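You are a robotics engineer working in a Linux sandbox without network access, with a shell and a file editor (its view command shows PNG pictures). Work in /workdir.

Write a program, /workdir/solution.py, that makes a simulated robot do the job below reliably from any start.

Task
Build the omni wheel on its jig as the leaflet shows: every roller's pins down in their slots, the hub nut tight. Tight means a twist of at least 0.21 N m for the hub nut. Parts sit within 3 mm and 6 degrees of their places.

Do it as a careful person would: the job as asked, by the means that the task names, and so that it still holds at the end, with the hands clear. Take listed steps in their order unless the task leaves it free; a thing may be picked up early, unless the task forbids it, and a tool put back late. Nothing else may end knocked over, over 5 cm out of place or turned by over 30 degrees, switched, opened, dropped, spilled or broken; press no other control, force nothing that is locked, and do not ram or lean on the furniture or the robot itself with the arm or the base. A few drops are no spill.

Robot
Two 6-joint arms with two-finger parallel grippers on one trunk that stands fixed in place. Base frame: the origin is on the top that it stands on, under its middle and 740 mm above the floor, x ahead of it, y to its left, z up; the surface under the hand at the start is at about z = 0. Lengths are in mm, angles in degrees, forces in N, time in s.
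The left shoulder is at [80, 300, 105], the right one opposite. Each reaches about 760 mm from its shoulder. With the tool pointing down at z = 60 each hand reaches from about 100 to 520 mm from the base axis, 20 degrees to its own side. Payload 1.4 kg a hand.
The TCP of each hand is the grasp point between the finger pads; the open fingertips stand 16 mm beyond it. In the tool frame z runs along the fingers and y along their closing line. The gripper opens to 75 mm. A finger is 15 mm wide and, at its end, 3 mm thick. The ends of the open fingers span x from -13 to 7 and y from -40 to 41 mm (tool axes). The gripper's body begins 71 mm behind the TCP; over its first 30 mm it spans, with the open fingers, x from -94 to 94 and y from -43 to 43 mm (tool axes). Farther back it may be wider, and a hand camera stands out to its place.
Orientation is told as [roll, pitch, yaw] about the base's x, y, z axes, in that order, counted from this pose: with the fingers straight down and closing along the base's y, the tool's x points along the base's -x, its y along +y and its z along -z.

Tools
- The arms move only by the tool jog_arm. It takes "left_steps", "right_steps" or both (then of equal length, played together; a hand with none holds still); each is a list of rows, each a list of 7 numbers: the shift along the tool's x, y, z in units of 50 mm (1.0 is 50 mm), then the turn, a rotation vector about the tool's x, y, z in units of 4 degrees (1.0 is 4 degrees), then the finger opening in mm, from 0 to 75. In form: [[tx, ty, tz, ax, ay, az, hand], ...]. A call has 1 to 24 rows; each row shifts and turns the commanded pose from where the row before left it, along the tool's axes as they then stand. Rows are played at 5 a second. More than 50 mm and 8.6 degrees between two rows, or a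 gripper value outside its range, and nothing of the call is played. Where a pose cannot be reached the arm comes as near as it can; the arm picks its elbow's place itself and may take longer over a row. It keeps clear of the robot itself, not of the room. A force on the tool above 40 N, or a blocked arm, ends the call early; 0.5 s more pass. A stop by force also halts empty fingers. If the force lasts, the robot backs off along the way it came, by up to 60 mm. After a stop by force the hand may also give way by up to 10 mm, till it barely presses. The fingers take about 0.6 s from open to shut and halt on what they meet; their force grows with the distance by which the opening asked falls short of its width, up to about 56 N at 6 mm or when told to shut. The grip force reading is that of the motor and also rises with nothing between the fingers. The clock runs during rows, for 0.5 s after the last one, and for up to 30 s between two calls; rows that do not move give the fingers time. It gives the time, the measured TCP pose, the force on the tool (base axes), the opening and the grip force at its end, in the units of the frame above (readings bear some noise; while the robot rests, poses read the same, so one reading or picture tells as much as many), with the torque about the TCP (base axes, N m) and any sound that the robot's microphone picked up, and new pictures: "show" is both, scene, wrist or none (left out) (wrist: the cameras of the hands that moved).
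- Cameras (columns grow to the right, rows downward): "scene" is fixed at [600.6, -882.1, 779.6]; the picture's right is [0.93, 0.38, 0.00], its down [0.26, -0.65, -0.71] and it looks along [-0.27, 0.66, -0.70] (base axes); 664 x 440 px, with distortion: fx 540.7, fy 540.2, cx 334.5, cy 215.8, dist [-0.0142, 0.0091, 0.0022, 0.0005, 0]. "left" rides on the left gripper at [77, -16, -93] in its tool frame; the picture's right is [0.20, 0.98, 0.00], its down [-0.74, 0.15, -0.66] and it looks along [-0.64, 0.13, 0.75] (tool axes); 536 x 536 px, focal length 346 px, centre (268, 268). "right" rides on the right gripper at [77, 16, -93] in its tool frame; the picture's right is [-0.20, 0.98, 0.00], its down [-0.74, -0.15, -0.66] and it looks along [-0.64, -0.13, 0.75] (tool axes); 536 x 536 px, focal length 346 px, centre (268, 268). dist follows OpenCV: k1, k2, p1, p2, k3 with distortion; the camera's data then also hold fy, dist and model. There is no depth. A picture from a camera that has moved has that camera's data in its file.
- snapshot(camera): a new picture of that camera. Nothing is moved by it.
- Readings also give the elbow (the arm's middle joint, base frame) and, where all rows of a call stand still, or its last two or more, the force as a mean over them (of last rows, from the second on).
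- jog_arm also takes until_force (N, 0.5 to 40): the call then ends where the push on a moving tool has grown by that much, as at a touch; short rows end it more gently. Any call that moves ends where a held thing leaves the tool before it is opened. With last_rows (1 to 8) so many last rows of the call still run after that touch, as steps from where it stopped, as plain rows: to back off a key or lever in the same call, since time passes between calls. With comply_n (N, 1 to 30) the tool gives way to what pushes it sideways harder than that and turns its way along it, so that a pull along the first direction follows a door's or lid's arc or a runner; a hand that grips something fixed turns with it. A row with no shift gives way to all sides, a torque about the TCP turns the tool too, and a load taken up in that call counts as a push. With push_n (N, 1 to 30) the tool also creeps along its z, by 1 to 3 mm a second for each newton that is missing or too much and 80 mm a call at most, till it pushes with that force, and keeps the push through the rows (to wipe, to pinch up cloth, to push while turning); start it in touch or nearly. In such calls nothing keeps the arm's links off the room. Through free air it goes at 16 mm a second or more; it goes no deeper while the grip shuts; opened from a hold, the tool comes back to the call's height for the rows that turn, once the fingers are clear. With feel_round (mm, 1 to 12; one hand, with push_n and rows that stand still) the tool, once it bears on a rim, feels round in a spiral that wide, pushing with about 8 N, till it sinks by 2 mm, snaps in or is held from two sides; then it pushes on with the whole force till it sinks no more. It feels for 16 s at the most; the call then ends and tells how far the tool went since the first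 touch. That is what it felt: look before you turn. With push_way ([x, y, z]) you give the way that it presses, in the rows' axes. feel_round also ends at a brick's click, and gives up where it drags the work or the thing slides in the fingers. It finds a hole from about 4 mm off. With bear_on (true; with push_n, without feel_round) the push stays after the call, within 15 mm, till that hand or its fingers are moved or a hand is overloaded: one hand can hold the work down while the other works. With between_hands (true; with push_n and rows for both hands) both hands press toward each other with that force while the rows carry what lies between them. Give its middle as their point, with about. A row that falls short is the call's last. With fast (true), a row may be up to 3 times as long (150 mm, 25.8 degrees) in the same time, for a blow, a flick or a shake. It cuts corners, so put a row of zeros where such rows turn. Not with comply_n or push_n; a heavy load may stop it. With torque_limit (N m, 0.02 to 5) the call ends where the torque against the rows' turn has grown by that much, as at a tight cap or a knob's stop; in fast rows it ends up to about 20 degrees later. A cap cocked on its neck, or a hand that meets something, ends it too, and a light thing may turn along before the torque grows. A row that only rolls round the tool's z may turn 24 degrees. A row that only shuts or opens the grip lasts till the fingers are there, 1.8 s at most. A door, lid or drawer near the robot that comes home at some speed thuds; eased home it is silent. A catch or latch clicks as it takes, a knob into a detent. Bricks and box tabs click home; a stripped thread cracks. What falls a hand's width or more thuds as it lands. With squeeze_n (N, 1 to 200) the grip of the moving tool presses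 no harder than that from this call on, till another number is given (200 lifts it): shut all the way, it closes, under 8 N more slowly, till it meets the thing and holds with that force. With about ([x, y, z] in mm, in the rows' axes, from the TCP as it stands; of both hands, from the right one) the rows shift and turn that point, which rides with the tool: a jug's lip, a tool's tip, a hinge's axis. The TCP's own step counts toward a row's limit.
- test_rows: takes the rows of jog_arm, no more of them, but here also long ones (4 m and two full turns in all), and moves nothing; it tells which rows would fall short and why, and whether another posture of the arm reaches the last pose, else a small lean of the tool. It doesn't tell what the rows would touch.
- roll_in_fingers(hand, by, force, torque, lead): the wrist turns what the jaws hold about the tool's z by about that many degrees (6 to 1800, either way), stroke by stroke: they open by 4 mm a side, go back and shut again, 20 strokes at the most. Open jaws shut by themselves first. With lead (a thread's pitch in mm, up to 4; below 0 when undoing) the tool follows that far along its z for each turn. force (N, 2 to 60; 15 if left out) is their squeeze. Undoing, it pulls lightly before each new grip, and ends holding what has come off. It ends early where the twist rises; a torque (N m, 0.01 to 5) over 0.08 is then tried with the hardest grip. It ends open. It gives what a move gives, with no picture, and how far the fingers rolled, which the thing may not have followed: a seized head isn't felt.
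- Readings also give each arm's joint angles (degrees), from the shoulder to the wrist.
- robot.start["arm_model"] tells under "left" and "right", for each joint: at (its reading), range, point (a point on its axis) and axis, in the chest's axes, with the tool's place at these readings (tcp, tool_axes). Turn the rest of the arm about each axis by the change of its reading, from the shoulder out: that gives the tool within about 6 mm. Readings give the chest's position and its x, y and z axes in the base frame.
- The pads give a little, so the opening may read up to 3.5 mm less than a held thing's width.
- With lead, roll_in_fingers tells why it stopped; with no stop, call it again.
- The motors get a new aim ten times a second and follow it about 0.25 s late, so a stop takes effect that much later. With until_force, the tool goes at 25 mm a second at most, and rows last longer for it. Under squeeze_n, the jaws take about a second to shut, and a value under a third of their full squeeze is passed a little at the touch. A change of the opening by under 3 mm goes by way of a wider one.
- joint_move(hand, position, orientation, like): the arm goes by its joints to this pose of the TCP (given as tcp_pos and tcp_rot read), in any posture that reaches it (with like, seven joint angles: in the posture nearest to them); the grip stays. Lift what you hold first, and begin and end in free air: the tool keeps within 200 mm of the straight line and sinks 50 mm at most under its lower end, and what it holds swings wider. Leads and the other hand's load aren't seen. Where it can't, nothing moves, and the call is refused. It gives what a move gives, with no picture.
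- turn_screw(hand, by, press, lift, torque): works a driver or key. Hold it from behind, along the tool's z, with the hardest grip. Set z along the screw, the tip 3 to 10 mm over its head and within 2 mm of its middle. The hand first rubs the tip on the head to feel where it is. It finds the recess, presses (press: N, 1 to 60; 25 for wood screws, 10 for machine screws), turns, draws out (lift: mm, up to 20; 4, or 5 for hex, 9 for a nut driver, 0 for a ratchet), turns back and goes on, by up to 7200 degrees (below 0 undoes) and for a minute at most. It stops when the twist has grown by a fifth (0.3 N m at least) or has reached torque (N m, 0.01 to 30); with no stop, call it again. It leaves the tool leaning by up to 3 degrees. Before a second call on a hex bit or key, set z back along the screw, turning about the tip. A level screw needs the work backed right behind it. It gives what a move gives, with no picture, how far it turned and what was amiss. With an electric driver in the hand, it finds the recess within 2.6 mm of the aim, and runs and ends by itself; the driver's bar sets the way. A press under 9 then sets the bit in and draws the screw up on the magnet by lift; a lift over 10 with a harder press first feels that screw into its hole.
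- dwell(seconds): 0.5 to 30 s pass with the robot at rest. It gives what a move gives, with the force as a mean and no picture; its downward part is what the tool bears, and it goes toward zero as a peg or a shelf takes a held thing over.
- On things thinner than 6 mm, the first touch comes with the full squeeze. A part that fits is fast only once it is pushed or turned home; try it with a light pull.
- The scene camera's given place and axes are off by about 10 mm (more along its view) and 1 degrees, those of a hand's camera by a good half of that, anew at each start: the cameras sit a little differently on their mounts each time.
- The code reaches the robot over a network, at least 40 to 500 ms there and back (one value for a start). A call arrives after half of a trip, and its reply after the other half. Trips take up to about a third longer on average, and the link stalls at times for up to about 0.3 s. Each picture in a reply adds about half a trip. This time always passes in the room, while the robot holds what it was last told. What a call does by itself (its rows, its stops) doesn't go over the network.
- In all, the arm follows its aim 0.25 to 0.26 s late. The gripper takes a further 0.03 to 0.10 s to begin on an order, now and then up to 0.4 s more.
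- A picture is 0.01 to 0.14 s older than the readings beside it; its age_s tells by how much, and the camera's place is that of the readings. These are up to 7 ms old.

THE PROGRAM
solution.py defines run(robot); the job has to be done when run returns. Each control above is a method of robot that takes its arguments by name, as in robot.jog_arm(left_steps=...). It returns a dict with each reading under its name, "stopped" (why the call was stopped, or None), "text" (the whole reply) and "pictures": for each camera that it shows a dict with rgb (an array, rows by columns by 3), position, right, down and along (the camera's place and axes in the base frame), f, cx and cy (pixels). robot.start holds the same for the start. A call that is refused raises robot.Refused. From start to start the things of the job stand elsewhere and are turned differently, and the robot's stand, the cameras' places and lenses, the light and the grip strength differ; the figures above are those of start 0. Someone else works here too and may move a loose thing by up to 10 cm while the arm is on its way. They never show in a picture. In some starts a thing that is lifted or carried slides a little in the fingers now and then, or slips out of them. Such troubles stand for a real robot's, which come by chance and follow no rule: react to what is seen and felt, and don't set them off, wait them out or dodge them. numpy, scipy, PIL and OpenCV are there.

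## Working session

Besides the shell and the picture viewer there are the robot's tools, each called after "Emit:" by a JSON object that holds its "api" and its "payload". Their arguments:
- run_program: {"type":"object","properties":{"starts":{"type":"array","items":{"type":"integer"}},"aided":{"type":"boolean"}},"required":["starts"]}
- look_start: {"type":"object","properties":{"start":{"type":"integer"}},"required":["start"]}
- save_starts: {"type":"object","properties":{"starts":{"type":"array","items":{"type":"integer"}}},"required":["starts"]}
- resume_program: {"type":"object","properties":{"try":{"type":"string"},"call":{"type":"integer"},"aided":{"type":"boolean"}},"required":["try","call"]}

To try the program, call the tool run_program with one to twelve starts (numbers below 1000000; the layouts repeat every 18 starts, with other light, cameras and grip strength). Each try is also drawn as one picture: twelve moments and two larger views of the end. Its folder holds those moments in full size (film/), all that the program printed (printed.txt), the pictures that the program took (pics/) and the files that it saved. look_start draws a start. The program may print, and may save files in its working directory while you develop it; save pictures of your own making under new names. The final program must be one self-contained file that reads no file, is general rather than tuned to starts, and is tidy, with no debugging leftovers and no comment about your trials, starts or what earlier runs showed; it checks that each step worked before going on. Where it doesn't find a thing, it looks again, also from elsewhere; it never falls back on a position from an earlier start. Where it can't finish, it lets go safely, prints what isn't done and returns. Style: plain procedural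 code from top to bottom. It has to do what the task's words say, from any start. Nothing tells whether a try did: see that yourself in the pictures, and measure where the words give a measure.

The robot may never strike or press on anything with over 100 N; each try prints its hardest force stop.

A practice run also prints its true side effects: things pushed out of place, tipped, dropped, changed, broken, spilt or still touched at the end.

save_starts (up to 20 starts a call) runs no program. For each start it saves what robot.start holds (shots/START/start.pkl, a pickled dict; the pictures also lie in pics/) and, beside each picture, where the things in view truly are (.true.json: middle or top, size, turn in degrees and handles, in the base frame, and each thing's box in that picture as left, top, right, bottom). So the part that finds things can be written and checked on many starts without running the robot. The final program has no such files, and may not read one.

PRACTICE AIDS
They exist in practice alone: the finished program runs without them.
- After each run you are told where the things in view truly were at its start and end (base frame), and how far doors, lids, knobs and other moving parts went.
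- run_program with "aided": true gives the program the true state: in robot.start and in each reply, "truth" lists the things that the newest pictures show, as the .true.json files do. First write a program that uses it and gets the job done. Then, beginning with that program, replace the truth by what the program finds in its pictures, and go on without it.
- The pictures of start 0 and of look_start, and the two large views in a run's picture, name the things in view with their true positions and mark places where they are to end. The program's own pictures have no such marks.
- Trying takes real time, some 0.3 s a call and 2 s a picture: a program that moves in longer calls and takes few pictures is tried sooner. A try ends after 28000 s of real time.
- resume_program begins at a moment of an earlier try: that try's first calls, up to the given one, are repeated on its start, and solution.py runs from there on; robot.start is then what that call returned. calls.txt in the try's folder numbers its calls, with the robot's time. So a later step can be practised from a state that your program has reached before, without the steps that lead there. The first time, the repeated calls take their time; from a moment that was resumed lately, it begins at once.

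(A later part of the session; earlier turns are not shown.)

```bash
cd /workdir; cat src/a_base.py src/b_space.py
```

```text
"""Builds the omni wheel: five rollers, middle plate, five rollers, cover plate, hub nut.

Lengths are in mm and angles in degrees. A pose is a 4x4 matrix, a posture six joint angles.
"""
import cv2
import numpy as np
from scipy.optimize import least_squares, linear_sum_assignment
from scipy.sparse.csgraph import dijkstra
from scipy.spatial.transform import Rotation

ARM = {}      # for each hand: posture, motor aims, calibration, what it holds
WORLD = {}    # where the things were last seen


# ---------------------------------------------------------------- poses

def turn(axis, degrees):
    """Rotation about x, y or z (0, 1, 2)."""
    angle = np.radians(degrees)
    pose = np.zeros(np.shape(angle) + (4, 4)) + np.eye(4)
    i, j = (axis + 1) % 3, (axis + 2) % 3
    pose[..., i, i] = pose[..., j, j] = np.cos(angle)
    pose[..., j, i] = np.sin(angle)
    pose[..., i, j] = -np.sin(angle)
    return pose


def shift(x, y, z):
    pose = np.zeros(np.broadcast(x, y, z).shape + (4, 4)) + np.eye(4)
    pose[..., 0, 3], pose[..., 1, 3], pose[..., 2, 3] = x, y, z
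    return pose


def inverse(pose):
    return np.linalg.inv(pose)


def carry(pose, points):
    """The points of a frame, seen from outside of it."""
    return points @ np.swapaxes(pose[..., :3, :3], -1, -2) + pose[..., None, :3, 3]


def to_step(pose):
    """A pose as shift and rotation vector."""
    return np.r_[pose[:3, 3], Rotation.from_matrix(pose[:3, :3]).as_rotvec(degrees=True)]


def from_step(step):
    pose = shift(*step[:3])
    pose[:3, :3] = Rotation.from_rotvec(step[3:], degrees=True).as_matrix()
    return pose


def heading(pose):
    return np.degrees(np.arctan2(pose[1, 0], pose[0, 0]))


def level(pose, z):
    """The pose laid flat at this height."""
    return shift(pose[0, 3], pose[1, 3], z) @ turn(2, heading(pose))


def lean(pose):
    return np.degrees(np.arccos(np.clip(pose[..., 2, 2], -1, 1)))


def apart(a, b):
    """Level distance between two poses."""
    return np.linalg.norm((a - b)[..., :2, 3], axis=-1)


def grid(*values):
    """All combinations of the values, as flat arrays."""
    return [a.ravel().astype(float) for a in np.meshgrid(*values, indexing='ij')]


def unit(vectors):
    return vectors / np.maximum(np.linalg.norm(vectors, axis=-1, keepdims=True), 1e-9)


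def ring(radius, count):
    angle = np.arange(count) * 2 * np.pi / count
    return radius * np.c_[np.cos(angle), np.sin(angle)]


def at_height(points, z):
    return np.c_[points, np.full(len(points), float(z))]


# ---------------------------------------------------------------- the parts

ROLLER_CIRCLE = 48.8      # from the shaft to a roller's axis
RIM = 58.6                # outer radius of the spoke plates
JIG_TOP = 41.0
HUB_FACE = 55.0           # top of the hub's spokes above the bench
MIDDLE_FACE = 22.9        # top of the middle plate's spokes above its underside
COVER_TOP = 19.6
SHAFT_STEP = 95.0         # where the plain shaft ends and the thread begins
SHAFT_TOP = 116.0
THREAD_START = 7.0        # the nut slides down the shaft to this height above the cover
NUT_RADIUS, NUT_HEIGHT = 15.0, 15.0
NUT_MIDDLE = 9.3          # of its knurled body, above the end of its collar
BARREL, BARREL_END, BARREL_HALF = 11.0, 8.65, 16.5
PIN_DEPTH = 4.0           # a seated roller's axis below the face with the slots
IN_HOLDER = 16.0          # a roller's axis above the bench in its holder

NAMES = {'roller': 'roller', 'middle': 'middle plate', 'cover': 'cover plate', 'nut': 'nut'}
PLACES = {'hub': np.eye(4), 'middle': shift(0, 0, HUB_FACE) @ turn(2, 36),
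          'cover': shift(0, 0, HUB_FACE + MIDDLE_FACE) @ turn(2, 36), 'nut': shift(0, 0, HUB_FACE + MIDDLE_FACE + COVER_TOP)}
NUT_RIMS = np.vstack([at_height(ring(radius, 36), z) for radius, z in ((7.8, 0), (NUT_RADIUS, 4), (NUT_RADIUS, NUT_HEIGHT))])


def star(slots):
    """Outline of five spokes with their heads. The gaps for the rollers lie at 0, 72, ... degrees."""
    spoke = turn(2, 36)[:2, :2]
    half = [spoke @ [15.5, -3.85], spoke @ [47.9, -3.85], [41, 17.3]]
    if slots:
        half += [[45.9, 17.3], [45.9, 22.9], [51.7, 22.9], [51.7, 17.3]]
    half = np.array(half + [RIM * turn(2, a)[:2, 0] for a in (17.2, 26.6)])
    mirror = spoke @ np.diag([1, -1]) @ spoke.T
    one = np.vstack([[16, 0], half, RIM * spoke[:, 0], half[::-1] @ mirror])
    return np.vstack([one @ turn(2, 72 * k)[:2, :2].T for k in range(5)])


# Each shape is a stack of prisms: outline, from z, to z, and the edges that show
# (b: bottom, t: top, u: upright corners, s: the sides of a round one, h: rim of a hole).
SHAPES = {
    'hub': [(star(False), 41.15, 49.5, 'b'), (star(True), 49.5, HUB_FACE, 'tu'),
            (ring(6, 24), HUB_FACE, SHAFT_STEP, 's'), (ring(4, 24), SHAFT_STEP, SHAFT_TOP, '')],
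    'middle': [(star(False) @ turn(2, 36)[:2, :2].T, 0, 8.5, 'btu'), (star(False), 8.5, 17.4, 'b'),
               (star(True), 17.4, MIDDLE_FACE, 'tu'), (ring(13, 48), MIDDLE_FACE, 31.3, 'ts'),
               (ring(6.28, 24), 31.3, 31.3, 'h')],
    'cover': [(star(False), 0, 8.3, 'btu'), (ring(17.4, 48), 8.3, COVER_TOP, 'ts'),
              (ring(6.27, 24), COVER_TOP, COVER_TOP, 'h')],
    'nut': [(ring(14.9, 48), 4.0, 14.2, 'bts'), (ring(14.1, 48), 14.2, NUT_HEIGHT, 't')],
    'collar': [(ring(7.8, 40), 0, 4.0, 'bt')],
}


# ---------------------------------------------------------------- the arms

HANDS = ('left', 'right')
OTHER = {'left': 'right', 'right': 'left'}
BASE = {'left': (60, 300), 'right': (60, -300)}
LIMITS = {'left': np.array([[-173, -88, 20, -88, -88, -118], [148, 118, 175, 88, 88, 118]]),
          'right': np.array([[-148, -88, 20, -88, -88, -118], [173, 118, 175, 88, 88, 118]])}
DOWN = turn(1, 180)       # fingers down, closing along y
READY = np.array([0, 25, 74, 81, 0, 0.0])     # about this posture the readings of the TCP's place are true
FINGERTIP = 16.0


def links(hand, posture):
    """Frames of the upper arm, the forearm, the wrist and the tool."""
    q = np.moveaxis(np.asarray(posture, float), -1, 0)
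    upper = shift(*BASE[hand], 105) @ turn(2, q[0]) @ shift(20, 0, 0) @ turn(1, q[1])
    fore = upper @ shift(0, 0, 264) @ turn(1, q[2])
    wrist = fore @ shift(-60, 0, 245) @ turn(1, q[3])
    return upper, fore, wrist, wrist @ shift(0, 0, 74) @ turn(0, q[4]) @ turn(2, q[5]) @ shift(44, 0, 166.3)


def tool_at(hand, posture):
    return links(hand, posture)[3]


def posture_for(hand, pose):
    """Joint angles, elbow up, that bring the tool to this pose; the elbow is straight where it is too far."""
    centre = (pose @ np.array([-44, 0, -166.3, 1]))[..., :3] - [*BASE[hand], 105]
    swing = np.arctan2(centre[..., 1], centre[..., 0])
    rest = turn(2, -np.degrees(swing)) @ pose
    pitch = np.arctan2(rest[..., 0, 2], rest[..., 2, 2]) % (2 * np.pi)
    out = np.hypot(centre[..., 0], centre[..., 1]) - 20 - 74 * np.sin(pitch)
    up = centre[..., 2] - 74 * np.cos(pitch)
    fore = np.hypot(60, 245)
    bend = np.arccos(np.clip((out ** 2 + up ** 2 - 264 ** 2 - fore ** 2) / (2 * 264 * fore), -1, 1))
    shoulder = np.arctan2(out, up) - np.arctan2(fore * np.sin(bend), 264 + fore * np.cos(bend))
    elbow = bend + np.arctan2(60, 245)
    return np.degrees(np.stack([swing, shoulder, elbow, pitch - shoulder - elbow,
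                                -np.arcsin(np.clip(rest[..., 1, 2], -1, 1)),
                                np.arctan2(rest[..., 1, 0], rest[..., 1, 1])], -1))


def true_posture(hand, motors):
    """The posture that the arm is in when its motors read so."""
    return posture_for(hand, shift(*ARM[hand]['shift']) @ tool_at(hand, motors)) + ARM[hand]['offset']


def motors_for(hand, posture):
    return posture_for(hand, shift(*-ARM[hand]['shift']) @ tool_at(hand, posture - ARM[hand]['offset']))


def slack(hand, posture):
    """Degrees left till a joint's limit, or till the robot would refuse to come nearer to a shoulder or the mast."""
    motors = motors_for(hand, posture)
    to_limits = np.minimum(np.minimum(motors, posture) - LIMITS[hand][0], LIMITS[hand][1] - np.maximum(motors, posture))
    wrist, tool = links(hand, motors)[2:]
    points = np.concatenate([carry(tool, np.array([[82, 16 if hand == 'right' else -16, -99], [-44, 0, -166], [-80, 0, -90]])),
                             carry(wrist, np.array([[-70, 0, 65]]))], -2)
    mast = (13 - 0.34 * np.maximum(points[..., 2:] - 98, 0)) * [1, 0]
    keep_off = (BASE[hand], [84, 60, 0, 0]), (BASE[OTHER[hand]], [84, 100, 95, 84]), (mast, [42, 65, 45, 65])
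    room = np.min([np.linalg.norm(points[..., :2] - axis, axis=-1) - least for axis, least in keep_off], 0)
    return np.minimum(to_limits.min(-1), room.min(-1) / 3)


def posture_now(hand):
    return true_posture(hand, ARM[hand]['motors'])


def tool_now(hand):
    return tool_at(hand, posture_now(hand))


def azimuth(hand, point):
    return np.degrees(np.arctan2(point[1] - BASE[hand][1], point[0] - BASE[hand][0]))


# ---------------------------------------------------------------- what is in the way

def solid(pose, half, is_round=False, pad=0.0):
    """A box, or a cylinder along z, with these half sizes and a padding."""
    return pose, np.array(half, float), is_round, pad


def post(pose, radius, z0, z1):
    return solid(pose @ shift(0, 0, (z0 + z1) / 2), (radius, radius, (z1 - z0) / 2), True)


def roller_solid(pose):
    return solid(pose @ turn(1, 90), (BARREL - 0.5, BARREL - 0.5, BARREL_HALF + 2), True)


def star_solids(pose, z0, z1):
    out = []
    for angle in range(36, 360, 72):
        spoke = pose @ turn(2, angle) @ shift(0, 0, (z0 + z1) / 2)
        out.append(solid(spoke @ shift(25, 0, 0), (25, 4, (z1 - z0) / 2)))
        out.append(solid(spoke @ shift(51, 0, 0), (7, 15, (z1 - z0) / 2)))
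    return out


def loose_solids(kind, pose):
    if kind == 'roller':
        return [roller_solid(pose)]
    if kind == 'nut':
        return [post(pose, NUT_RADIUS, 0, NUT_HEIGHT)]
    if kind == 'middle':
        return [post(pose, RIM, 0, MIDDLE_FACE), post(pose, 13, 0, 31.3)]
    return [post(pose, RIM, 0, 8.3), post(pose, 17.4, 0, COVER_TOP)]


def wheel_solids():
    wheel, stage = WORLD['wheel'], WORLD['stage']
    out = [post(wheel, 68, 0, 8), post(wheel, 27, 0, 41), post(wheel, 6, 0, SHAFT_STEP), post(wheel, 4, 0, SHAFT_TOP)]
    face = wheel @ shift(0, 0, HUB_FACE)
    if stage == 'hub':
        out += star_solids(face, -14, 0) + [post(face, 16, -14, 0)]
    else:
        out += [post(face, RIM + 1, -14, 8.5), post(face, 13, 0, 31.3)]
        out += star_solids(face @ turn(2, 36), 8.5, MIDDLE_FACE)
    if stage == 'cover':
        out += loose_solids('cover', face @ shift(0, 0, MIDDLE_FACE))
    return out + [roller_solid(wheel @ seat(layer, k)) for layer, k in WORLD['seated']]


def seat(layer, k):
    """Place of a roller on the wheel: x along its axis, y towards the shaft."""
    z = HUB_FACE - PIN_DEPTH + layer * MIDDLE_FACE
    return turn(2, 72 * k + 36 * layer) @ shift(ROLLER_CIRCLE, 0, z) @ turn(2, 90)


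def leaflet_solids():
    """The leaflet and the wall behind it."""
    leaflet = WORLD['leaflet']
    return [solid(leaflet @ turn(0, -27) @ shift(0, 30, 150), (210, 30, 150), pad=7),
            solid(leaflet @ shift(0, 150, 130), (210, 45, 135), pad=7),
            solid(leaflet @ shift(0, 360, 400), (1500, 200, 600))]


def room_solids():
    """The camera mast, the arms' feet, the leaflet and the wall."""
    out = [post(shift(8, 0, 0), 47, 0, 45), post(shift(10, 0, 0), 32, 0, 110),
           post(shift(13, 0, 98) @ turn(1, -18.9), 20, 0, 500), solid(shift(-115, 0, 630), (60, 75, 75))]
    for hand in HANDS:
        out += [post(shift(*BASE[hand], 0), 48, 0, 100), solid(shift(*BASE[hand], 8), (38, 102, 10))]
    return out + (leaflet_solids() if WORLD['leaflet'] is not None else [])


def arm_solids(hand, posture):
    tool = tool_at(hand, posture)
    balls = [solid(shift(*centre), (0, 0, 0), pad=radius + 10) for centre, radius in zip(*arm_spheres(hand, posture)) if radius > 15]
    return balls + [solid(tool @ shift(-42, 0, -75), (52, 54, 27), pad=10), solid(tool @ shift(-18, 0, -16), (26, 46, 32), pad=10)]


def standing_solids(but=None):
    """All that stands on the bench, but for one loose thing."""
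    out = room_solids() + (wheel_solids() if WORLD['wheel'] is not None else [])
    for cradle in WORLD['cradles']:
        out.append(solid(cradle @ shift(0, 0, 1.5), (26, 24, 1.5)))
        out += [solid(cradle @ shift(x, 0, 7), (2.5, 24, 7)) for x in (-20, 20)]
    for thing in WORLD['loose']:
        if thing is not but:
            out += loose_solids(thing['kind'], thing['pose'])
    return out


def obstacles(hand):
    """All that this hand has to keep clear of."""
    return standing_solids() + arm_solids(OTHER[hand], posture_now(OTHER[hand]))


def arm_spheres(hand, posture):
    """Centres and radii of spheres that cover the arm and the gripper's body."""
    rim = [(x, y, -76, 6) for x in (-90, -65, -40, -15, 5) for y in (-40, 0, 40)]
    side = 16 if hand == 'right' else -16
    local = ([(0, 0, z, 38) for z in (90, 130, 170, 210)],
             [(0, 0, 0, 50)] + [(-55, 0, z, 42) for z in (30, 80, 135, 190, 245)],
             [(0, 0, 60, 45), (-70, 0, 65, 42)],
             rim + [(-44, 0, -125, 42), (-80, 0, -100, 22), (-44, 28, -98, 20), (-44, -28, -98, 20),
                    (0, 0, -98, 20), (40, side / 2, -98, 12), (82, side, -99, 21)])
    centres = [carry(frame, np.array(part, float)[:, :3]) for frame, part in zip(links(hand, posture), local)]
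    return np.concatenate(centres, -2), np.array([s[3] for part in local for s in part], float)


def finger_points(opening):
    """Points on the two fingers, in the tool's frame."""
    z, across, outer, side = grid([16, 11, 5, -3, -12, -25, -40, -56], [0, 0.3, 0.65, 1], [0, 1], [-1, 1])
    thick = np.interp(z, [-57, -12, 16], [26, 7.5, 2.7]) * (1 - 0.6 * across)
    far = -5.5 - 0.89 * np.maximum(14 - z, 0)
    return np.c_[7 + across * (far - 7), side * (opening / 2 + outer * thick), z]


def load_points(hand):
    """Points on what the hand holds, in the tool's frame."""
    held = ARM[hand]['held']
    if held is None:
        return np.zeros((0, 3))
    if held['kind'] == 'roller':
        points = np.vstack([at_height(ring(10, 6), z) for z in (-20, 0, 20)])[:, ::-1]
    elif held['kind'] == 'nut':
        points = NUT_RIMS[::4]
    else:
        points = np.vstack([at_height(ring(r, n), 0) for r, n in ((RIM, 24), (40, 16), (20, 8))])
    return carry(held['pose'], points)


def distances(centres, radii, solids):
    """For each set of spheres its distance from the bench and from each solid, up to 60 mm."""
    out = np.full((len(centres), len(solids) + 1), 60.0)
    out[:, 0] = np.minimum((centres[..., 2] - radii).min(1), 60)
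    low, high = (centres - radii[:, None]).min(1), (centres + radii[:, None]).max(1)
    for j, (pose, half, is_round, pad) in enumerate(solids):
        size = np.abs(pose[:3, :3]) @ half + pad + 30
        near = ((low < pose[:3, 3] + size) & (high > pose[:3, 3] - size)).all(1)
        if near.any():
            local = np.abs((centres[near] - pose[:3, 3]) @ pose[:3, :3])
            if is_round:
                local[..., 0], local[..., 1] = np.hypot(local[..., 0], local[..., 1]), 0
            beyond = local - half
            signed = np.linalg.norm(np.maximum(beyond, 0), axis=-1) + np.minimum(beyond.max(-1), 0)
            out[near, j + 1] = np.minimum((signed - radii).min(1) - pad, 60)
    return out


def gaps(hand, postures, opening, solids, loaded=False):
    """Distances of the arm, and of the fingers with their load, from the bench and each solid."""
    points = np.vstack([finger_points(opening), load_points(hand)]) if loaded else finger_points(opening)
    fingers = distances(carry(tool_at(hand, postures), points), np.zeros(len(points)), solids)
    return distances(*arm_spheres(hand, postures), solids), fingers


def way_is_free(hand, corners, opening, solids, margin):
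    """Whether a path keeps the margin; at its ends it may be as close as it has to be."""
    path = np.vstack([np.linspace(a, b, int(np.abs(b - a).max() / 2.5) + 2) for a, b in zip(corners, corners[1:])])
    room = slack(hand, path)
    if room.min() < min(room[0], room[-1], 2) - 1:
        return False
    gap = np.hstack(gaps(hand, path, opening, solids, loaded=True))
    gone = np.r_[0, np.cumsum(np.linalg.norm(np.diff(tool_at(hand, path)[:, :3, 3], axis=0), axis=1))][:, None]
    needed = np.minimum(gap[0] + np.clip(0.2 * gone - 3, -1.5, 99), gap[-1] + np.clip(0.2 * (gone[-1] - gone) - 3, -1.5, 99))
    margins = np.full(gap.shape[1], margin)
    margins[[0, len(solids) + 1]] += 25     # loose things may lie on the bench unseen
    return (gap >= np.minimum(needed, margins)).all()


def raised(hand, posture, height):
    """The posture with the shoulder drawn back until the tool is this high."""
    ladder = posture - np.outer(np.arange(0, 50, 1.5), [0, 1, 0, 0, 0, 0])
    return ladder[np.argmax(np.minimum(tool_at(hand, ladder)[:, 2, 3], height))]


def effort(change):
    """How long a change of posture takes, in degrees of the joint that matters most."""
    return (np.abs(change) * [1, 1.3, 1, 1, 1, 0.6]).max(-1)


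def search_way(hand, goal, opening, solids):
    """Corners of a free path that leads through postures strewn about, or None."""
    ends = [posture_now(hand), goal]
    strewn = np.random.uniform([-140, -55, 45, 20, -25, -100], [140, 35, 140, 85, 25, 100], (900, 6))
    near = [raised(hand, end, height) for end in ends for height in (110, 160, 220)]
    near += [posture_for(hand, tool_at(hand, end) @ shift(0, 0, -back)) for end in ends for back in (40, 80)]
    strewn = np.vstack([near, strewn, np.repeat(near, 12, 0) + np.random.normal(0, 12, (12 * len(near), 6))])
    strewn = strewn[slack(hand, strewn) > 3]
    room = np.hstack(gaps(hand, strewn, opening, solids, loaded=True))
    nodes = np.vstack([ends, strewn[(room.min(1) > 20) & (room[:, [0, len(solids) + 1]].min(1) > 45)]])
    lengths, free = effort(nodes[:, None] - nodes), set()
    lengths = np.where(lengths < 70, lengths + lengths ** 2 / 100 + 5, 0)
    for _ in range(250):
        onward, way = dijkstra(lengths, indices=1, return_predecessors=True)[1], [0]
        while onward[way[-1]] >= 0:
            way.append(onward[way[-1]])
        for a, b in set(zip(way, way[1:])) - free:
            if not way_is_free(hand, nodes[[a, b]], opening, solids, 14):
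                lengths[a, b] = lengths[b, a] = 0
            else:
                free.add((a, b))
        if set(zip(way, way[1:])) <= free:
            return list(nodes[way[1:]]) or None
    return None


def find_way(hand, goal, opening):
    """Corners of a free path from the present posture to the goal, or None."""
    start, solids = posture_now(hand), obstacles(hand)
    ways = [[start, goal]]
    for height in (110, 160, 200, 250):
        a, b = raised(hand, start, height), raised(hand, goal, height)
        ways += [[start, a, b, goal], [start, a, goal], [start, b, goal]]
    a, b = raised(hand, start, 190), raised(hand, goal, 190)
    for shoulder, elbow, wrist in ((-20, 115, 70), (-35, 125, 75), (-20, 90, 60), (-10, 60, 60), (-45, 100, 70)):
        for roll in (goal[5], start[5], 0, 90, -90):
            folded = [np.array([q[0], shoulder, elbow, wrist, 0, roll]) for q in (start, goal)]
            ways += [[start, a, *folded, b, goal], [start, *folded, b, goal], [start, a, *folded, goal]]
    ways.sort(key=lambda way: effort(np.diff(way, axis=0)).sum())
    for margin in (24, 14):
        for way in ways:
            if way_is_free(hand, way, opening, solids, margin):
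                return way[1:]
    return search_way(hand, goal, opening, solids)
```

```bash
cd /workdir; cat src/d_move.py src/f_plan.py
```

```text
# ---------------------------------------------------------------- moving

FRICTION = np.array([0.3, 0.75, 0.55, 0.35, 0.3, 0.3])    # how far each joint trails its aim
SHAKE = (1, -0.85, 0.7, -0.55, 0.4, -0.25, 0.1, 0)
TREMOR = np.array([0, 0, 0, 0.7, 0.7, 0.8])               # a shake of the wrist that frees it from its friction
WRIST, SHOULDER_AND_WRIST = [3, 4, 5], [1, 3, 4, 5]


def read_pose(reply, hand):
    pose = shift(*reply[hand + '_tcp_pos'])
    pose[:3, :3] = Rotation.from_euler('xyz', reply[hand + '_tcp_rot'], degrees=True).as_matrix()
    return pose @ DOWN


def note(reply):
    """Takes over the readings of a reply."""
    for hand in HANDS:
        angles = np.delete(reply[hand + '_joint angles'], 2) - [0, 0, 0, 0, 90, 0]
        angles *= [-1, 1, 1, 1, -1, -1] if hand == 'left' else 1
        ARM[hand]['motors'] = angles + 0.3 * np.clip(posture_for(hand, read_pose(reply, hand)) - angles, -0.2, 0.2)
        ARM[hand]['opening'] = reply[hand + '_opening']
        ARM[hand]['force'], ARM[hand]['torque'] = np.array(reply[hand + '_wrist_force']), np.array(reply[hand + '_torque'])
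    WORLD['time'] = reply['time']  #DBG
    for k in reply:  #DBG
        if any(w in k for w in ('sound', 'heard', 'micro')): log('SOUND', k, reply[k])  #DBG


def take_aim(reply, hand):
    """After a stop the robot's aim is the pose that it measured."""
    ARM[hand]['aim'] = posture_for(hand, read_pose(reply, hand))


def play(robot, hand, aims, opening=None, **options):
    """Plays motor aims, each in one row or as many as it needs. Tells whether all were played."""
    arm = ARM[hand]
    if opening is not None:
        arm['grip'] = float(opening)
    path = [arm['aim']]
    for aim in np.clip(aims, LIMITS[hand][0] + 0.3, LIMITS[hand][1] - 0.3):
        probe = tool_at(hand, np.linspace(path[-1], aim, 7))
        steps = 6 * np.array([to_step(inverse(a) @ b) for a, b in zip(probe, probe[1:])])
        count = max(np.linalg.norm(steps[:, :3], axis=1).max() / 44, np.linalg.norm(steps[:, 3:], axis=1).max() / 7.8,
                    np.abs(aim - path[-1]).max() / 9)
        path += list(np.linspace(path[-1], aim, int(count) + 2)[1:])
    poses = tool_at(hand, np.array(path))
    rows = [(to_step(inverse(a) @ b) / [50, 50, 50, 4, 4, 4]).tolist() + [arm['grip']] for a, b in zip(poses, poses[1:])]
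    for first in range(0, len(rows), 24):
        reply = robot.jog_arm(**{hand + '_steps': rows[first:first + 24]}, **options)
        note(reply)
        if reply['stopped'] or any('out of reach' in key for key in reply):
            log('STOP', reply['stopped'], [k for k in reply if 'reach' in k], ARM[hand]['opening'], ARM[hand]['force'])  #DBG
            take_aim(reply, hand)
            return False
    arm['aim'] = path[-1]
    return True


def glide(robot, hand, corners, opening=None, shake=None, touch=False, **options):
    """Goes through these postures, each joint aimed as far ahead as its friction holds it back.

    Unless the move may end in touch, what it is off by corrects the aim, which wanders over many calls.
    """
    arm = ARM[hand]
    here, aims = arm['motors'], []
    if not corners:
        return False
    for goal in motors_for(hand, np.array(corners)):
        lead = FRICTION * np.clip((goal - here) / 0.06, -1, 1)
        aims += [here + 0.8 * lead] * (not aims) + [goal + lead]
        here = goal
    if shake is None:
        aims += [aims[-1], aims[-1], here]
    else:
        aims += [np.where(shake > 0, here + shake * k, aims[-1] if i < 2 else here) for i, k in enumerate(SHAKE)]
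    before = arm['motors']  #DBG
    done = play(robot, hand, aims, opening, **options)
    if done and not touch:
        arm['aim'] = arm['aim'] + 0.2 * np.clip(arm['motors'] - here, -0.8, 0.8)
    MOVES.append((hand, before, motors_for(hand, corners[-2]) if len(corners) > 1 else before, here, arm['motors'], shake, touch))  #DBG
    return done or (not touch and effort(arm['motors'] - here) < 2.5)


def along(hand, poses):
    """Postures for these poses of the tool, as far as the arm gets."""
    postures = posture_for(hand, poses)
    return list(postures[np.logical_and.accumulate(slack(hand, postures) > 0.5)])


def straight(hand, goal, step=12):
    """Postures along the straight line from the tool's pose to the goal."""
    start = tool_now(hand)
    way = to_step(inverse(start) @ goal)
    count = int(max(np.linalg.norm(way[:3]), 3 * np.linalg.norm(way[3:])) / step) + 1
    return along(hand, np.array([start @ from_step(way * (k + 1) / count) for k in range(count)]))


def move(robot, hand, goal, opening=None, **options):
    """Goes straight to a pose. Tells whether it got there."""
    postures = straight(hand, goal)
    return glide(robot, hand, postures, opening, **options) and np.allclose(tool_at(hand, postures[-1]), goal, atol=0.1)


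def solve(hand, target, point, joints, tilt_weight=0.05):
    """The posture, differing in these joints only, that brings a frame on the tool to the target."""
    posture, weights = posture_now(hand), np.array([1, 1, 1, tilt_weight, tilt_weight, 0.6])
    start = posture.copy()
    for _ in range(3):
        trials = np.vstack([posture, posture + 0.05 * np.eye(6)[joints]])
        misses = np.array([to_step(pose) for pose in inverse(target) @ tool_at(hand, trials) @ point]) * weights
        if joints == WRIST:
            misses[:, 2] *= 0.05
        jacobian = (misses[1:] - misses[0]) / 0.05
        posture[joints] -= np.linalg.solve(jacobian @ jacobian.T + 0.01 * np.eye(len(joints)),
                                           jacobian @ misses[0] + 0.01 * (posture - start)[joints])
    return posture


def set_grip(robot, hand, opening, rows=2, **options):
    return play(robot, hand, [ARM[hand]['aim']] * rows, opening, **options)


def travel(robot, hand, goal, opening=None, onward=None):
    """Goes to a posture by a free path. Tells whether it got there.

    The other arm makes room for that, and for the pose to which the tool will go on.
    """
    other, width = OTHER[hand], max(opening or 0, ARM[hand]['opening'])
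    stays = np.array([goal] if onward is None else [goal, posture_for(hand, onward)])
    room = min(gap[:, 1:].min() for gap in gaps(hand, stays, width, arm_solids(other, posture_now(other)), loaded=True))
    way = find_way(hand, goal, width) if room > 35 else None
    for elsewhere in (False, True):
        if way is None:
            passed = [*np.linspace(posture_now(hand), goal, 4), *stays[1:]]
            park(robot, other, [part for posture in passed for part in arm_solids(hand, posture)], elsewhere)
            way = find_way(hand, goal, width)
    log('travel', hand, goal.round(), 'no way' if way is None else len(way))  #DBG
    ARM[hand]['parked'] = False
    return way is not None and glide(robot, hand, way, opening)


def park(robot, hand, clear_of=(), elsewhere=False):
    """Folds an arm away, clear of these solids, where it hides least of the work from the fixed camera."""
    arm = ARM[hand]
    if arm['parked'] and not clear_of and not elsewhere:
        return
    now, work = posture_now(hand), WORLD['leaflet'] @ shift(0, -200, 0)
    swing, roll, high = grid(np.arange(-70, 141, 10) * np.sign(BASE[hand][1]), (-80, 0, 80), (0, 1))
    postures = np.c_[swing, [-18, 110, 78, 0] + np.outer(high, [-10, -20, -10, 0]), roll]
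    centres, radii = arm_spheres(hand, postures)
    spots = carry(work, at_height(np.stack(grid(np.arange(-400, 401, 80), np.arange(-240, 161, 80)), 1), 10))
    rays = unit(spots - WORLD['camera'])
    misses = np.linalg.norm(np.cross((centres - WORLD['camera'])[:, :, None], rays), axis=-1)
    hides = (misses < radii[:, None] + 25).any(1).sum(1)
    room, planned = (np.hstack(gaps(hand, postures, 75, solids, loaded=True)).min(1) for solids in (obstacles(hand), clear_of))
    walled = np.hstack(gaps(hand, postures, 75, room_solids())).min(1) < 0
    passed = (swing - now[0]) * (swing[:, None] - swing) > 0
    crowding = np.maximum(420 - apart(tool_at(hand, postures), work), 0) / 12
    cost = hides + crowding + 3 * high + np.abs(postures - now).sum(1) / 60 + 2 * np.maximum(45 - np.minimum(room, planned), 0)
    cost += 2 * (passed & walled).sum(1) + 100 * elsewhere * (np.abs(swing - now[0]) < 35)
    for k in [k for k in np.argsort(cost) if room[k] > 12][:8]:
        way = find_way(hand, postures[k], arm['opening'])
        log('park', hand, postures[k], way is not None)  #DBG
        if way is not None and glide(robot, hand, way):
            break
    arm['parked'] = True


# ---------------------------------------------------------------- choosing grips

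WIDTH = {'roller': 2 * BARREL, 'middle': 26.0, 'cover': 34.8, 'nut': 2 * NUT_RADIUS}
SQUEEZE = {'roller': 30, 'middle': 35, 'cover': 30, 'nut': 25}
STROKE_OPENING, PINCH_OPENING = 42, 50
RIGHTING = {15: 0, 45: 6, 97: 25, 180: 60}     # tilts at which a toppled nut may be set down, and a cost for each
AWKWARD = 14              # a cost above which a thing had better be set down on the way and taken anew


def toppled(thing):
    return thing['kind'] == 'nut' and lean(thing['pose']) > 45


def holds(thing):
    """Ways to hold a thing: its poses in the tool's frame, and a cost for each."""
    kind = thing['kind']
    if toppled(thing):      # across its rim from any side, or else by its two faces
        slant, height = grid(np.arange(-180, 180, 5), (NUT_MIDDLE, 4.5))
        across = shift(1, 0, 10.5) @ DOWN @ turn(1, slant) @ shift(0, 0, -height)
        by_faces = shift(1, 0, 10.5) @ turn(0, [90, -90]) @ shift(0, 0, -NUT_HEIGHT / 2)
        return np.vstack([across, by_faces]), np.r_[NUT_MIDDLE - height, 6, 6]
    if kind == 'roller':
        slant, shallow = grid(np.arange(-10, 46, 5), (0, 1))
        return shift(-1, 0, 10 + 3 * shallow) @ DOWN @ turn(1, slant), np.abs(slant) / 5 + 8 * shallow
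    slant, spin = grid(np.arange(0, 56, 5), np.arange(0, 72, 12) if kind != 'nut' else [0])
    floor = {'middle': MIDDLE_FACE + 1, 'cover': 10.3, 'nut': 3.5}[kind]
    x = 1 + slant / 15
    height = floor + (7 - x) * np.sin(np.radians(slant)) + 5 * np.cos(np.radians(slant))
    return shift(x, 0, 11) @ DOWN @ turn(1, slant) @ shift(0, 0, -height) @ turn(2, spin), slant / 5


def spins(kind):
    """The turns that leave a thing as it is, and a cost for each."""
    if kind == 'roller':
        yaw, roll = grid((0, 180), np.arange(-36, 37, 4))
        return turn(2, yaw) @ turn(0, roll), np.abs(roll) / 6
    yaw = np.arange(0, 360, 12.0 if kind == 'nut' else 72.0)
    return turn(2, yaw), np.zeros(len(yaw))


def shun(hand, tool):
    """Notes a pose of the tool at which something went wrong."""
    ARM[hand]['shunned'].append(posture_for(hand, tool))
    log('SHUN', hand, ARM[hand]['shunned'][-1])  #DBG


def shunned(hand, postures):
    """A cost for being near such poses."""
    return sum(np.maximum(24 - 1.5 * effort(postures - posture), 0) for posture in ARM[hand]['shunned'])


def grip_costs(hand, kind, place, held, rise, opening, but=None):
    """For each hold and each turn of a thing at a place: the tool's pose and how awkward it is.

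    The hand has to get there, to rise from there and to draw back along its fingers.
    """
    turns, turn_cost = spins(kind)
    tools = place @ turns[None] @ inverse(held)[:, None]
    askew = np.abs(tools[..., 2, 1]) * (kind == 'nut')
    ok = (tools[..., 2, 2] < 0) & (askew < 0.3)
    stations = posture_for(hand, np.array([tools[ok], shift(0, 0, rise) @ tools[ok], tools[ok] @ shift(0, 0, -28)]))
    room = slack(hand, stations).min(0)
    ok[ok], postures, room = room > 1, stations[0][room > 1], room[room > 1]
    cost = np.full(ok.shape, np.inf)
    if ok.any():
        body, fingers = (gap.min(1) for gap in gaps(hand, postures, opening, standing_solids(but)))
        cost[ok] = (2.5 * np.maximum(4 - fingers, 0) ** 2 + 0.1 * np.maximum(16 - body, 0) ** 2 + 0.8 * np.maximum(6 - room, 0) ** 2
                    + np.abs(postures[:, 4]) / 15 + shunned(hand, postures) + np.where((fingers < 0.3) | (body < 3), np.inf, 0))
    return tools, cost + turn_cost + 30 * askew


def take_costs(hand, thing, but=None):
    kind = thing['kind']
    held, hold_cost = holds(thing)
    tools, cost = grip_costs(hand, kind, resting(thing), held, put_rise(kind, thing['pose']), WIDTH[kind] + 8, but or thing)
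    return tools, cost + hold_cost[:, None]


def in_holder(pose):
    return any(apart(cradle, pose) < 10 for cradle in WORLD['cradles'])


def lies_flat(thing):
    return lean(thing['pose']) < (18 if thing['kind'] == 'nut' and not on_wheel(thing['pose']) else 7)


def grounded(pose):
    """A nut's pose, raised or lowered till it touches the bench."""
    return shift(0, 0, -carry(pose, NUT_RIMS)[:, 2].min()) @ pose


def resting(thing):
    """A loose thing's pose with the errors of tilt and height taken out, if it lies flat."""
    pose = thing['pose']
    if toppled(thing):
        return grounded(pose) if abs((pose - grounded(pose))[2, 3]) < 12 else pose
    if thing['kind'] != 'roller':
        return level(pose, 0) if lies_flat(thing) and abs(pose[2, 3]) < 12 else shift(0, 0, max(-pose[2, 3], 0)) @ pose
    if lies_flat(thing) and not on_wheel(pose):
        return level(pose, IN_HOLDER if in_holder(pose) else BARREL)
    return shift(0, 0, max(BARREL + 3 - pose[2, 3], 0)) @ upright(pose, np.array([0, 0, 1.0]))


def upright(pose, up):
    """A roller's pose turned about its axis so that its z is as near this direction as can be."""
    out = pose.copy()
    out[:3, 1] = unit(np.cross(up, pose[:3, 0]))
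    out[:3, 2] = np.cross(pose[:3, 0], out[:3, 1])
    return out


def put_rise(kind, place):
    """How far straight above a place a thing is free to be carried."""
    return SHAFT_TOP + 6 - place[2, 3] if kind != 'roller' and on_wheel(place) else 22


def put_costs(hand, kind, place, held, but=None):
    """As grip_costs, for laying a thing down. A plate held at a slant would hide the wheel from the camera."""
    tools, cost = grip_costs(hand, kind, place, held, put_rise(kind, place), WIDTH[kind] + 6, but)
    blind = kind in ('middle', 'cover') and on_wheel(place)
    return tools, cost + blind * np.clip(2.5 * (167 - lean(held)), 0, 35)[:, None]


def transfer_costs(things, places, but=None):
    """How awkward it is to bring each thing to each place, with each hand and hold."""
    kind = things[0]['kind']
    held = holds(things[0])[0]
    costs = np.full((len(things), len(places), len(HANDS), len(held)), np.inf)
    for side, hand in enumerate(HANDS):
        takes = np.array([take_costs(hand, thing, but)[1].min(1) + 8 * thing['failed'] for thing in things])
        if np.isfinite(takes).any():
            puts = np.array([put_costs(hand, kind, place, held, but)[1].min(1) for place in places])
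            costs[:, :, side] = takes[:, None] + puts + 2 * ARM[hand]['parked']
    return costs


def bare_spots(kind):
    """Places where the fixed camera shows bare bench, with room to set down a thing of this kind."""
    view, radius = WORLD['scene'], RIM if kind in ('middle', 'cover') else 25
    points = at_height(np.stack(grid(np.arange(40, 561, 36), np.arange(-640, 641, 36)), 1), 0)
    reach = np.min([np.linalg.norm(points[:, :2] - BASE[hand], axis=1) for hand in HANDS], 0)
    room = distances(points[:, None] + [0, 0, 10], np.array([radius]), standing_solids())[:, 1:].min(1)
    spots = []
    for point in points[(reach > 170) & (reach < 470) & (room > 22)]:
        patch = at_height(np.vstack([ring(radius + 25, 16), ring(radius / 2, 6)]) + point[:2], 0)
        if (in_sight(view, patch) * sample(view['bench'], project(view, patch))[0]).min() > 0.4:
            spots.append(shift(*point))
    spots = sorted(spots, key=lambda spot: apart(spot, WORLD['wheel']))[:48]
    if kind == 'roller':
        return [spot @ shift(0, 0, BARREL) @ turn(2, yaw) for spot in spots[::2] for yaw in (0, 60, 120)]
    return spots


def hooks(hand, thing):
    """Poses of the tool that get hold of a thing too far to take, their headings, and a cost for each.

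    A plate is pinched by the head of a spoke; behind anything else go the shut fingertips.
    """
    kind, pose = thing['kind'], resting(thing)
    if kind in ('middle', 'cover'):
        yaw, skew, slant = grid(np.arange(0, 360, 72), (-14, -7, 0, 7, 14), np.arange(24, 56, 2))
        head = pose @ turn(2, yaw) @ shift(-55.5, 0, 13 if kind == 'middle' else 2) @ turn(2, skew)
        tools = head @ shift(3, 0, 0) @ turn(1, -slant) @ DOWN @ shift(-7, 0, -FINGERTIP)
        return tools, heading(pose) + yaw + skew, slant + np.abs(skew) / 3
    yaw, roll, slant, beyond = grid(np.arange(-30, 31, 10), (-85, 85), np.arange(39, 64, 3), np.arange(20, 33, 4))
    ahead = shift(*pose[:2, 3], 0) @ turn(2, azimuth(hand, pose[:3, 3]) + yaw)
    tools = ahead @ shift(beyond, 0, 8) @ turn(1, -slant) @ DOWN @ turn(2, roll) @ shift(4, 0, -FINGERTIP)
    return tools, azimuth(hand, pose[:3, 3]) + yaw, slant - 2 * beyond + np.abs(yaw) / 5


def plan_pull(thing, short):
    """The hand, the tool's pose and the shift that draw a far thing nearer, or None. The arm may fall so far short."""
    solids, plans, is_plate = standing_solids(thing), [], thing['kind'] in ('middle', 'cover')
    for hand in HANDS:
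        tools, headings, cost = hooks(hand, thing)
        reached = shift(*-short * turn(2, headings)[:, :3, 0].T) @ tools
        for aside, length in zip(*grid(np.array([0, -12, 12]) * (1 + is_plate), (100, 70))):
            pulls, afterwards = shift(*-length * turn(2, headings + aside)[:, :3, 0].T), {}
            stations = posture_for(hand, np.array([reached, pulls @ tools, shift(0, 0, 14 * (not is_plate)) @ reached]))
            for k in np.flatnonzero(slack(hand, stations).min(0) > 3):
                track = at_height(thing['pose'][:2, 3] + np.outer((0.5, 1), pulls[k, :2, 3]), 8)
                clear = distances(track[None], np.full(2, RIM if is_plate else 22), solids)[0, 1:].min()
                body, fingers = gaps(hand, stations[:2, k], PINCH_OPENING * is_plate, solids)
                room = min(body[:, 0].min(), body[:, 1:].min(), fingers[:, 1:].min(), clear)
                if room > 0:
                    if headings[k] not in afterwards:
                        afterwards[headings[k]] = min(take_costs(hand, dict(thing, pose=pulls[k] @ thing['pose']), thing)[1].min(), 40)
                    total = cost[k] + abs(aside) / 3 + afterwards[headings[k]] + 0.1 * max(18 - room, 0) ** 2 + shunned(hand, stations[0, k])
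                    plans.append((total, hand, tools[k], pulls[k]))
    log('pulls', len(plans), min([p[0] for p in plans] + [999]))  #DBG
    return min(plans, key=lambda plan: plan[0])[1:] if plans else None


def plan_strokes(nut):
    """The hand and the hold that turn the nut best, the yaw at which a stroke begins and how far it goes."""
    held, hold_cost = holds(nut)
    plans = []
    for hand in HANDS:
        costs = grip_costs(hand, 'nut', WORLD['wheel'] @ PLACES['nut'], held, THREAD_START + 4, STROKE_OPENING, nut)[1]
        for hold, extra, cost in zip(held, hold_cost, costs):
            easy, step = np.tile(cost[::-1] < 12, 2), 360 / len(cost)
            runs = [np.argmin(np.r_[easy[k:k + len(cost)], False]) for k in range(len(cost))]
            span = min(step * (max(runs) - 1), 192)
            first = 360 - step * (np.argmax(runs) + 1 + (max(runs) - 1 - span / step) // 2)
            plans.append((span - 8 * extra + 30 * (hand == WORLD['seen by']), hand, hold, first, span))
    return max(plans, key=lambda plan: plan[0])[1:]
```

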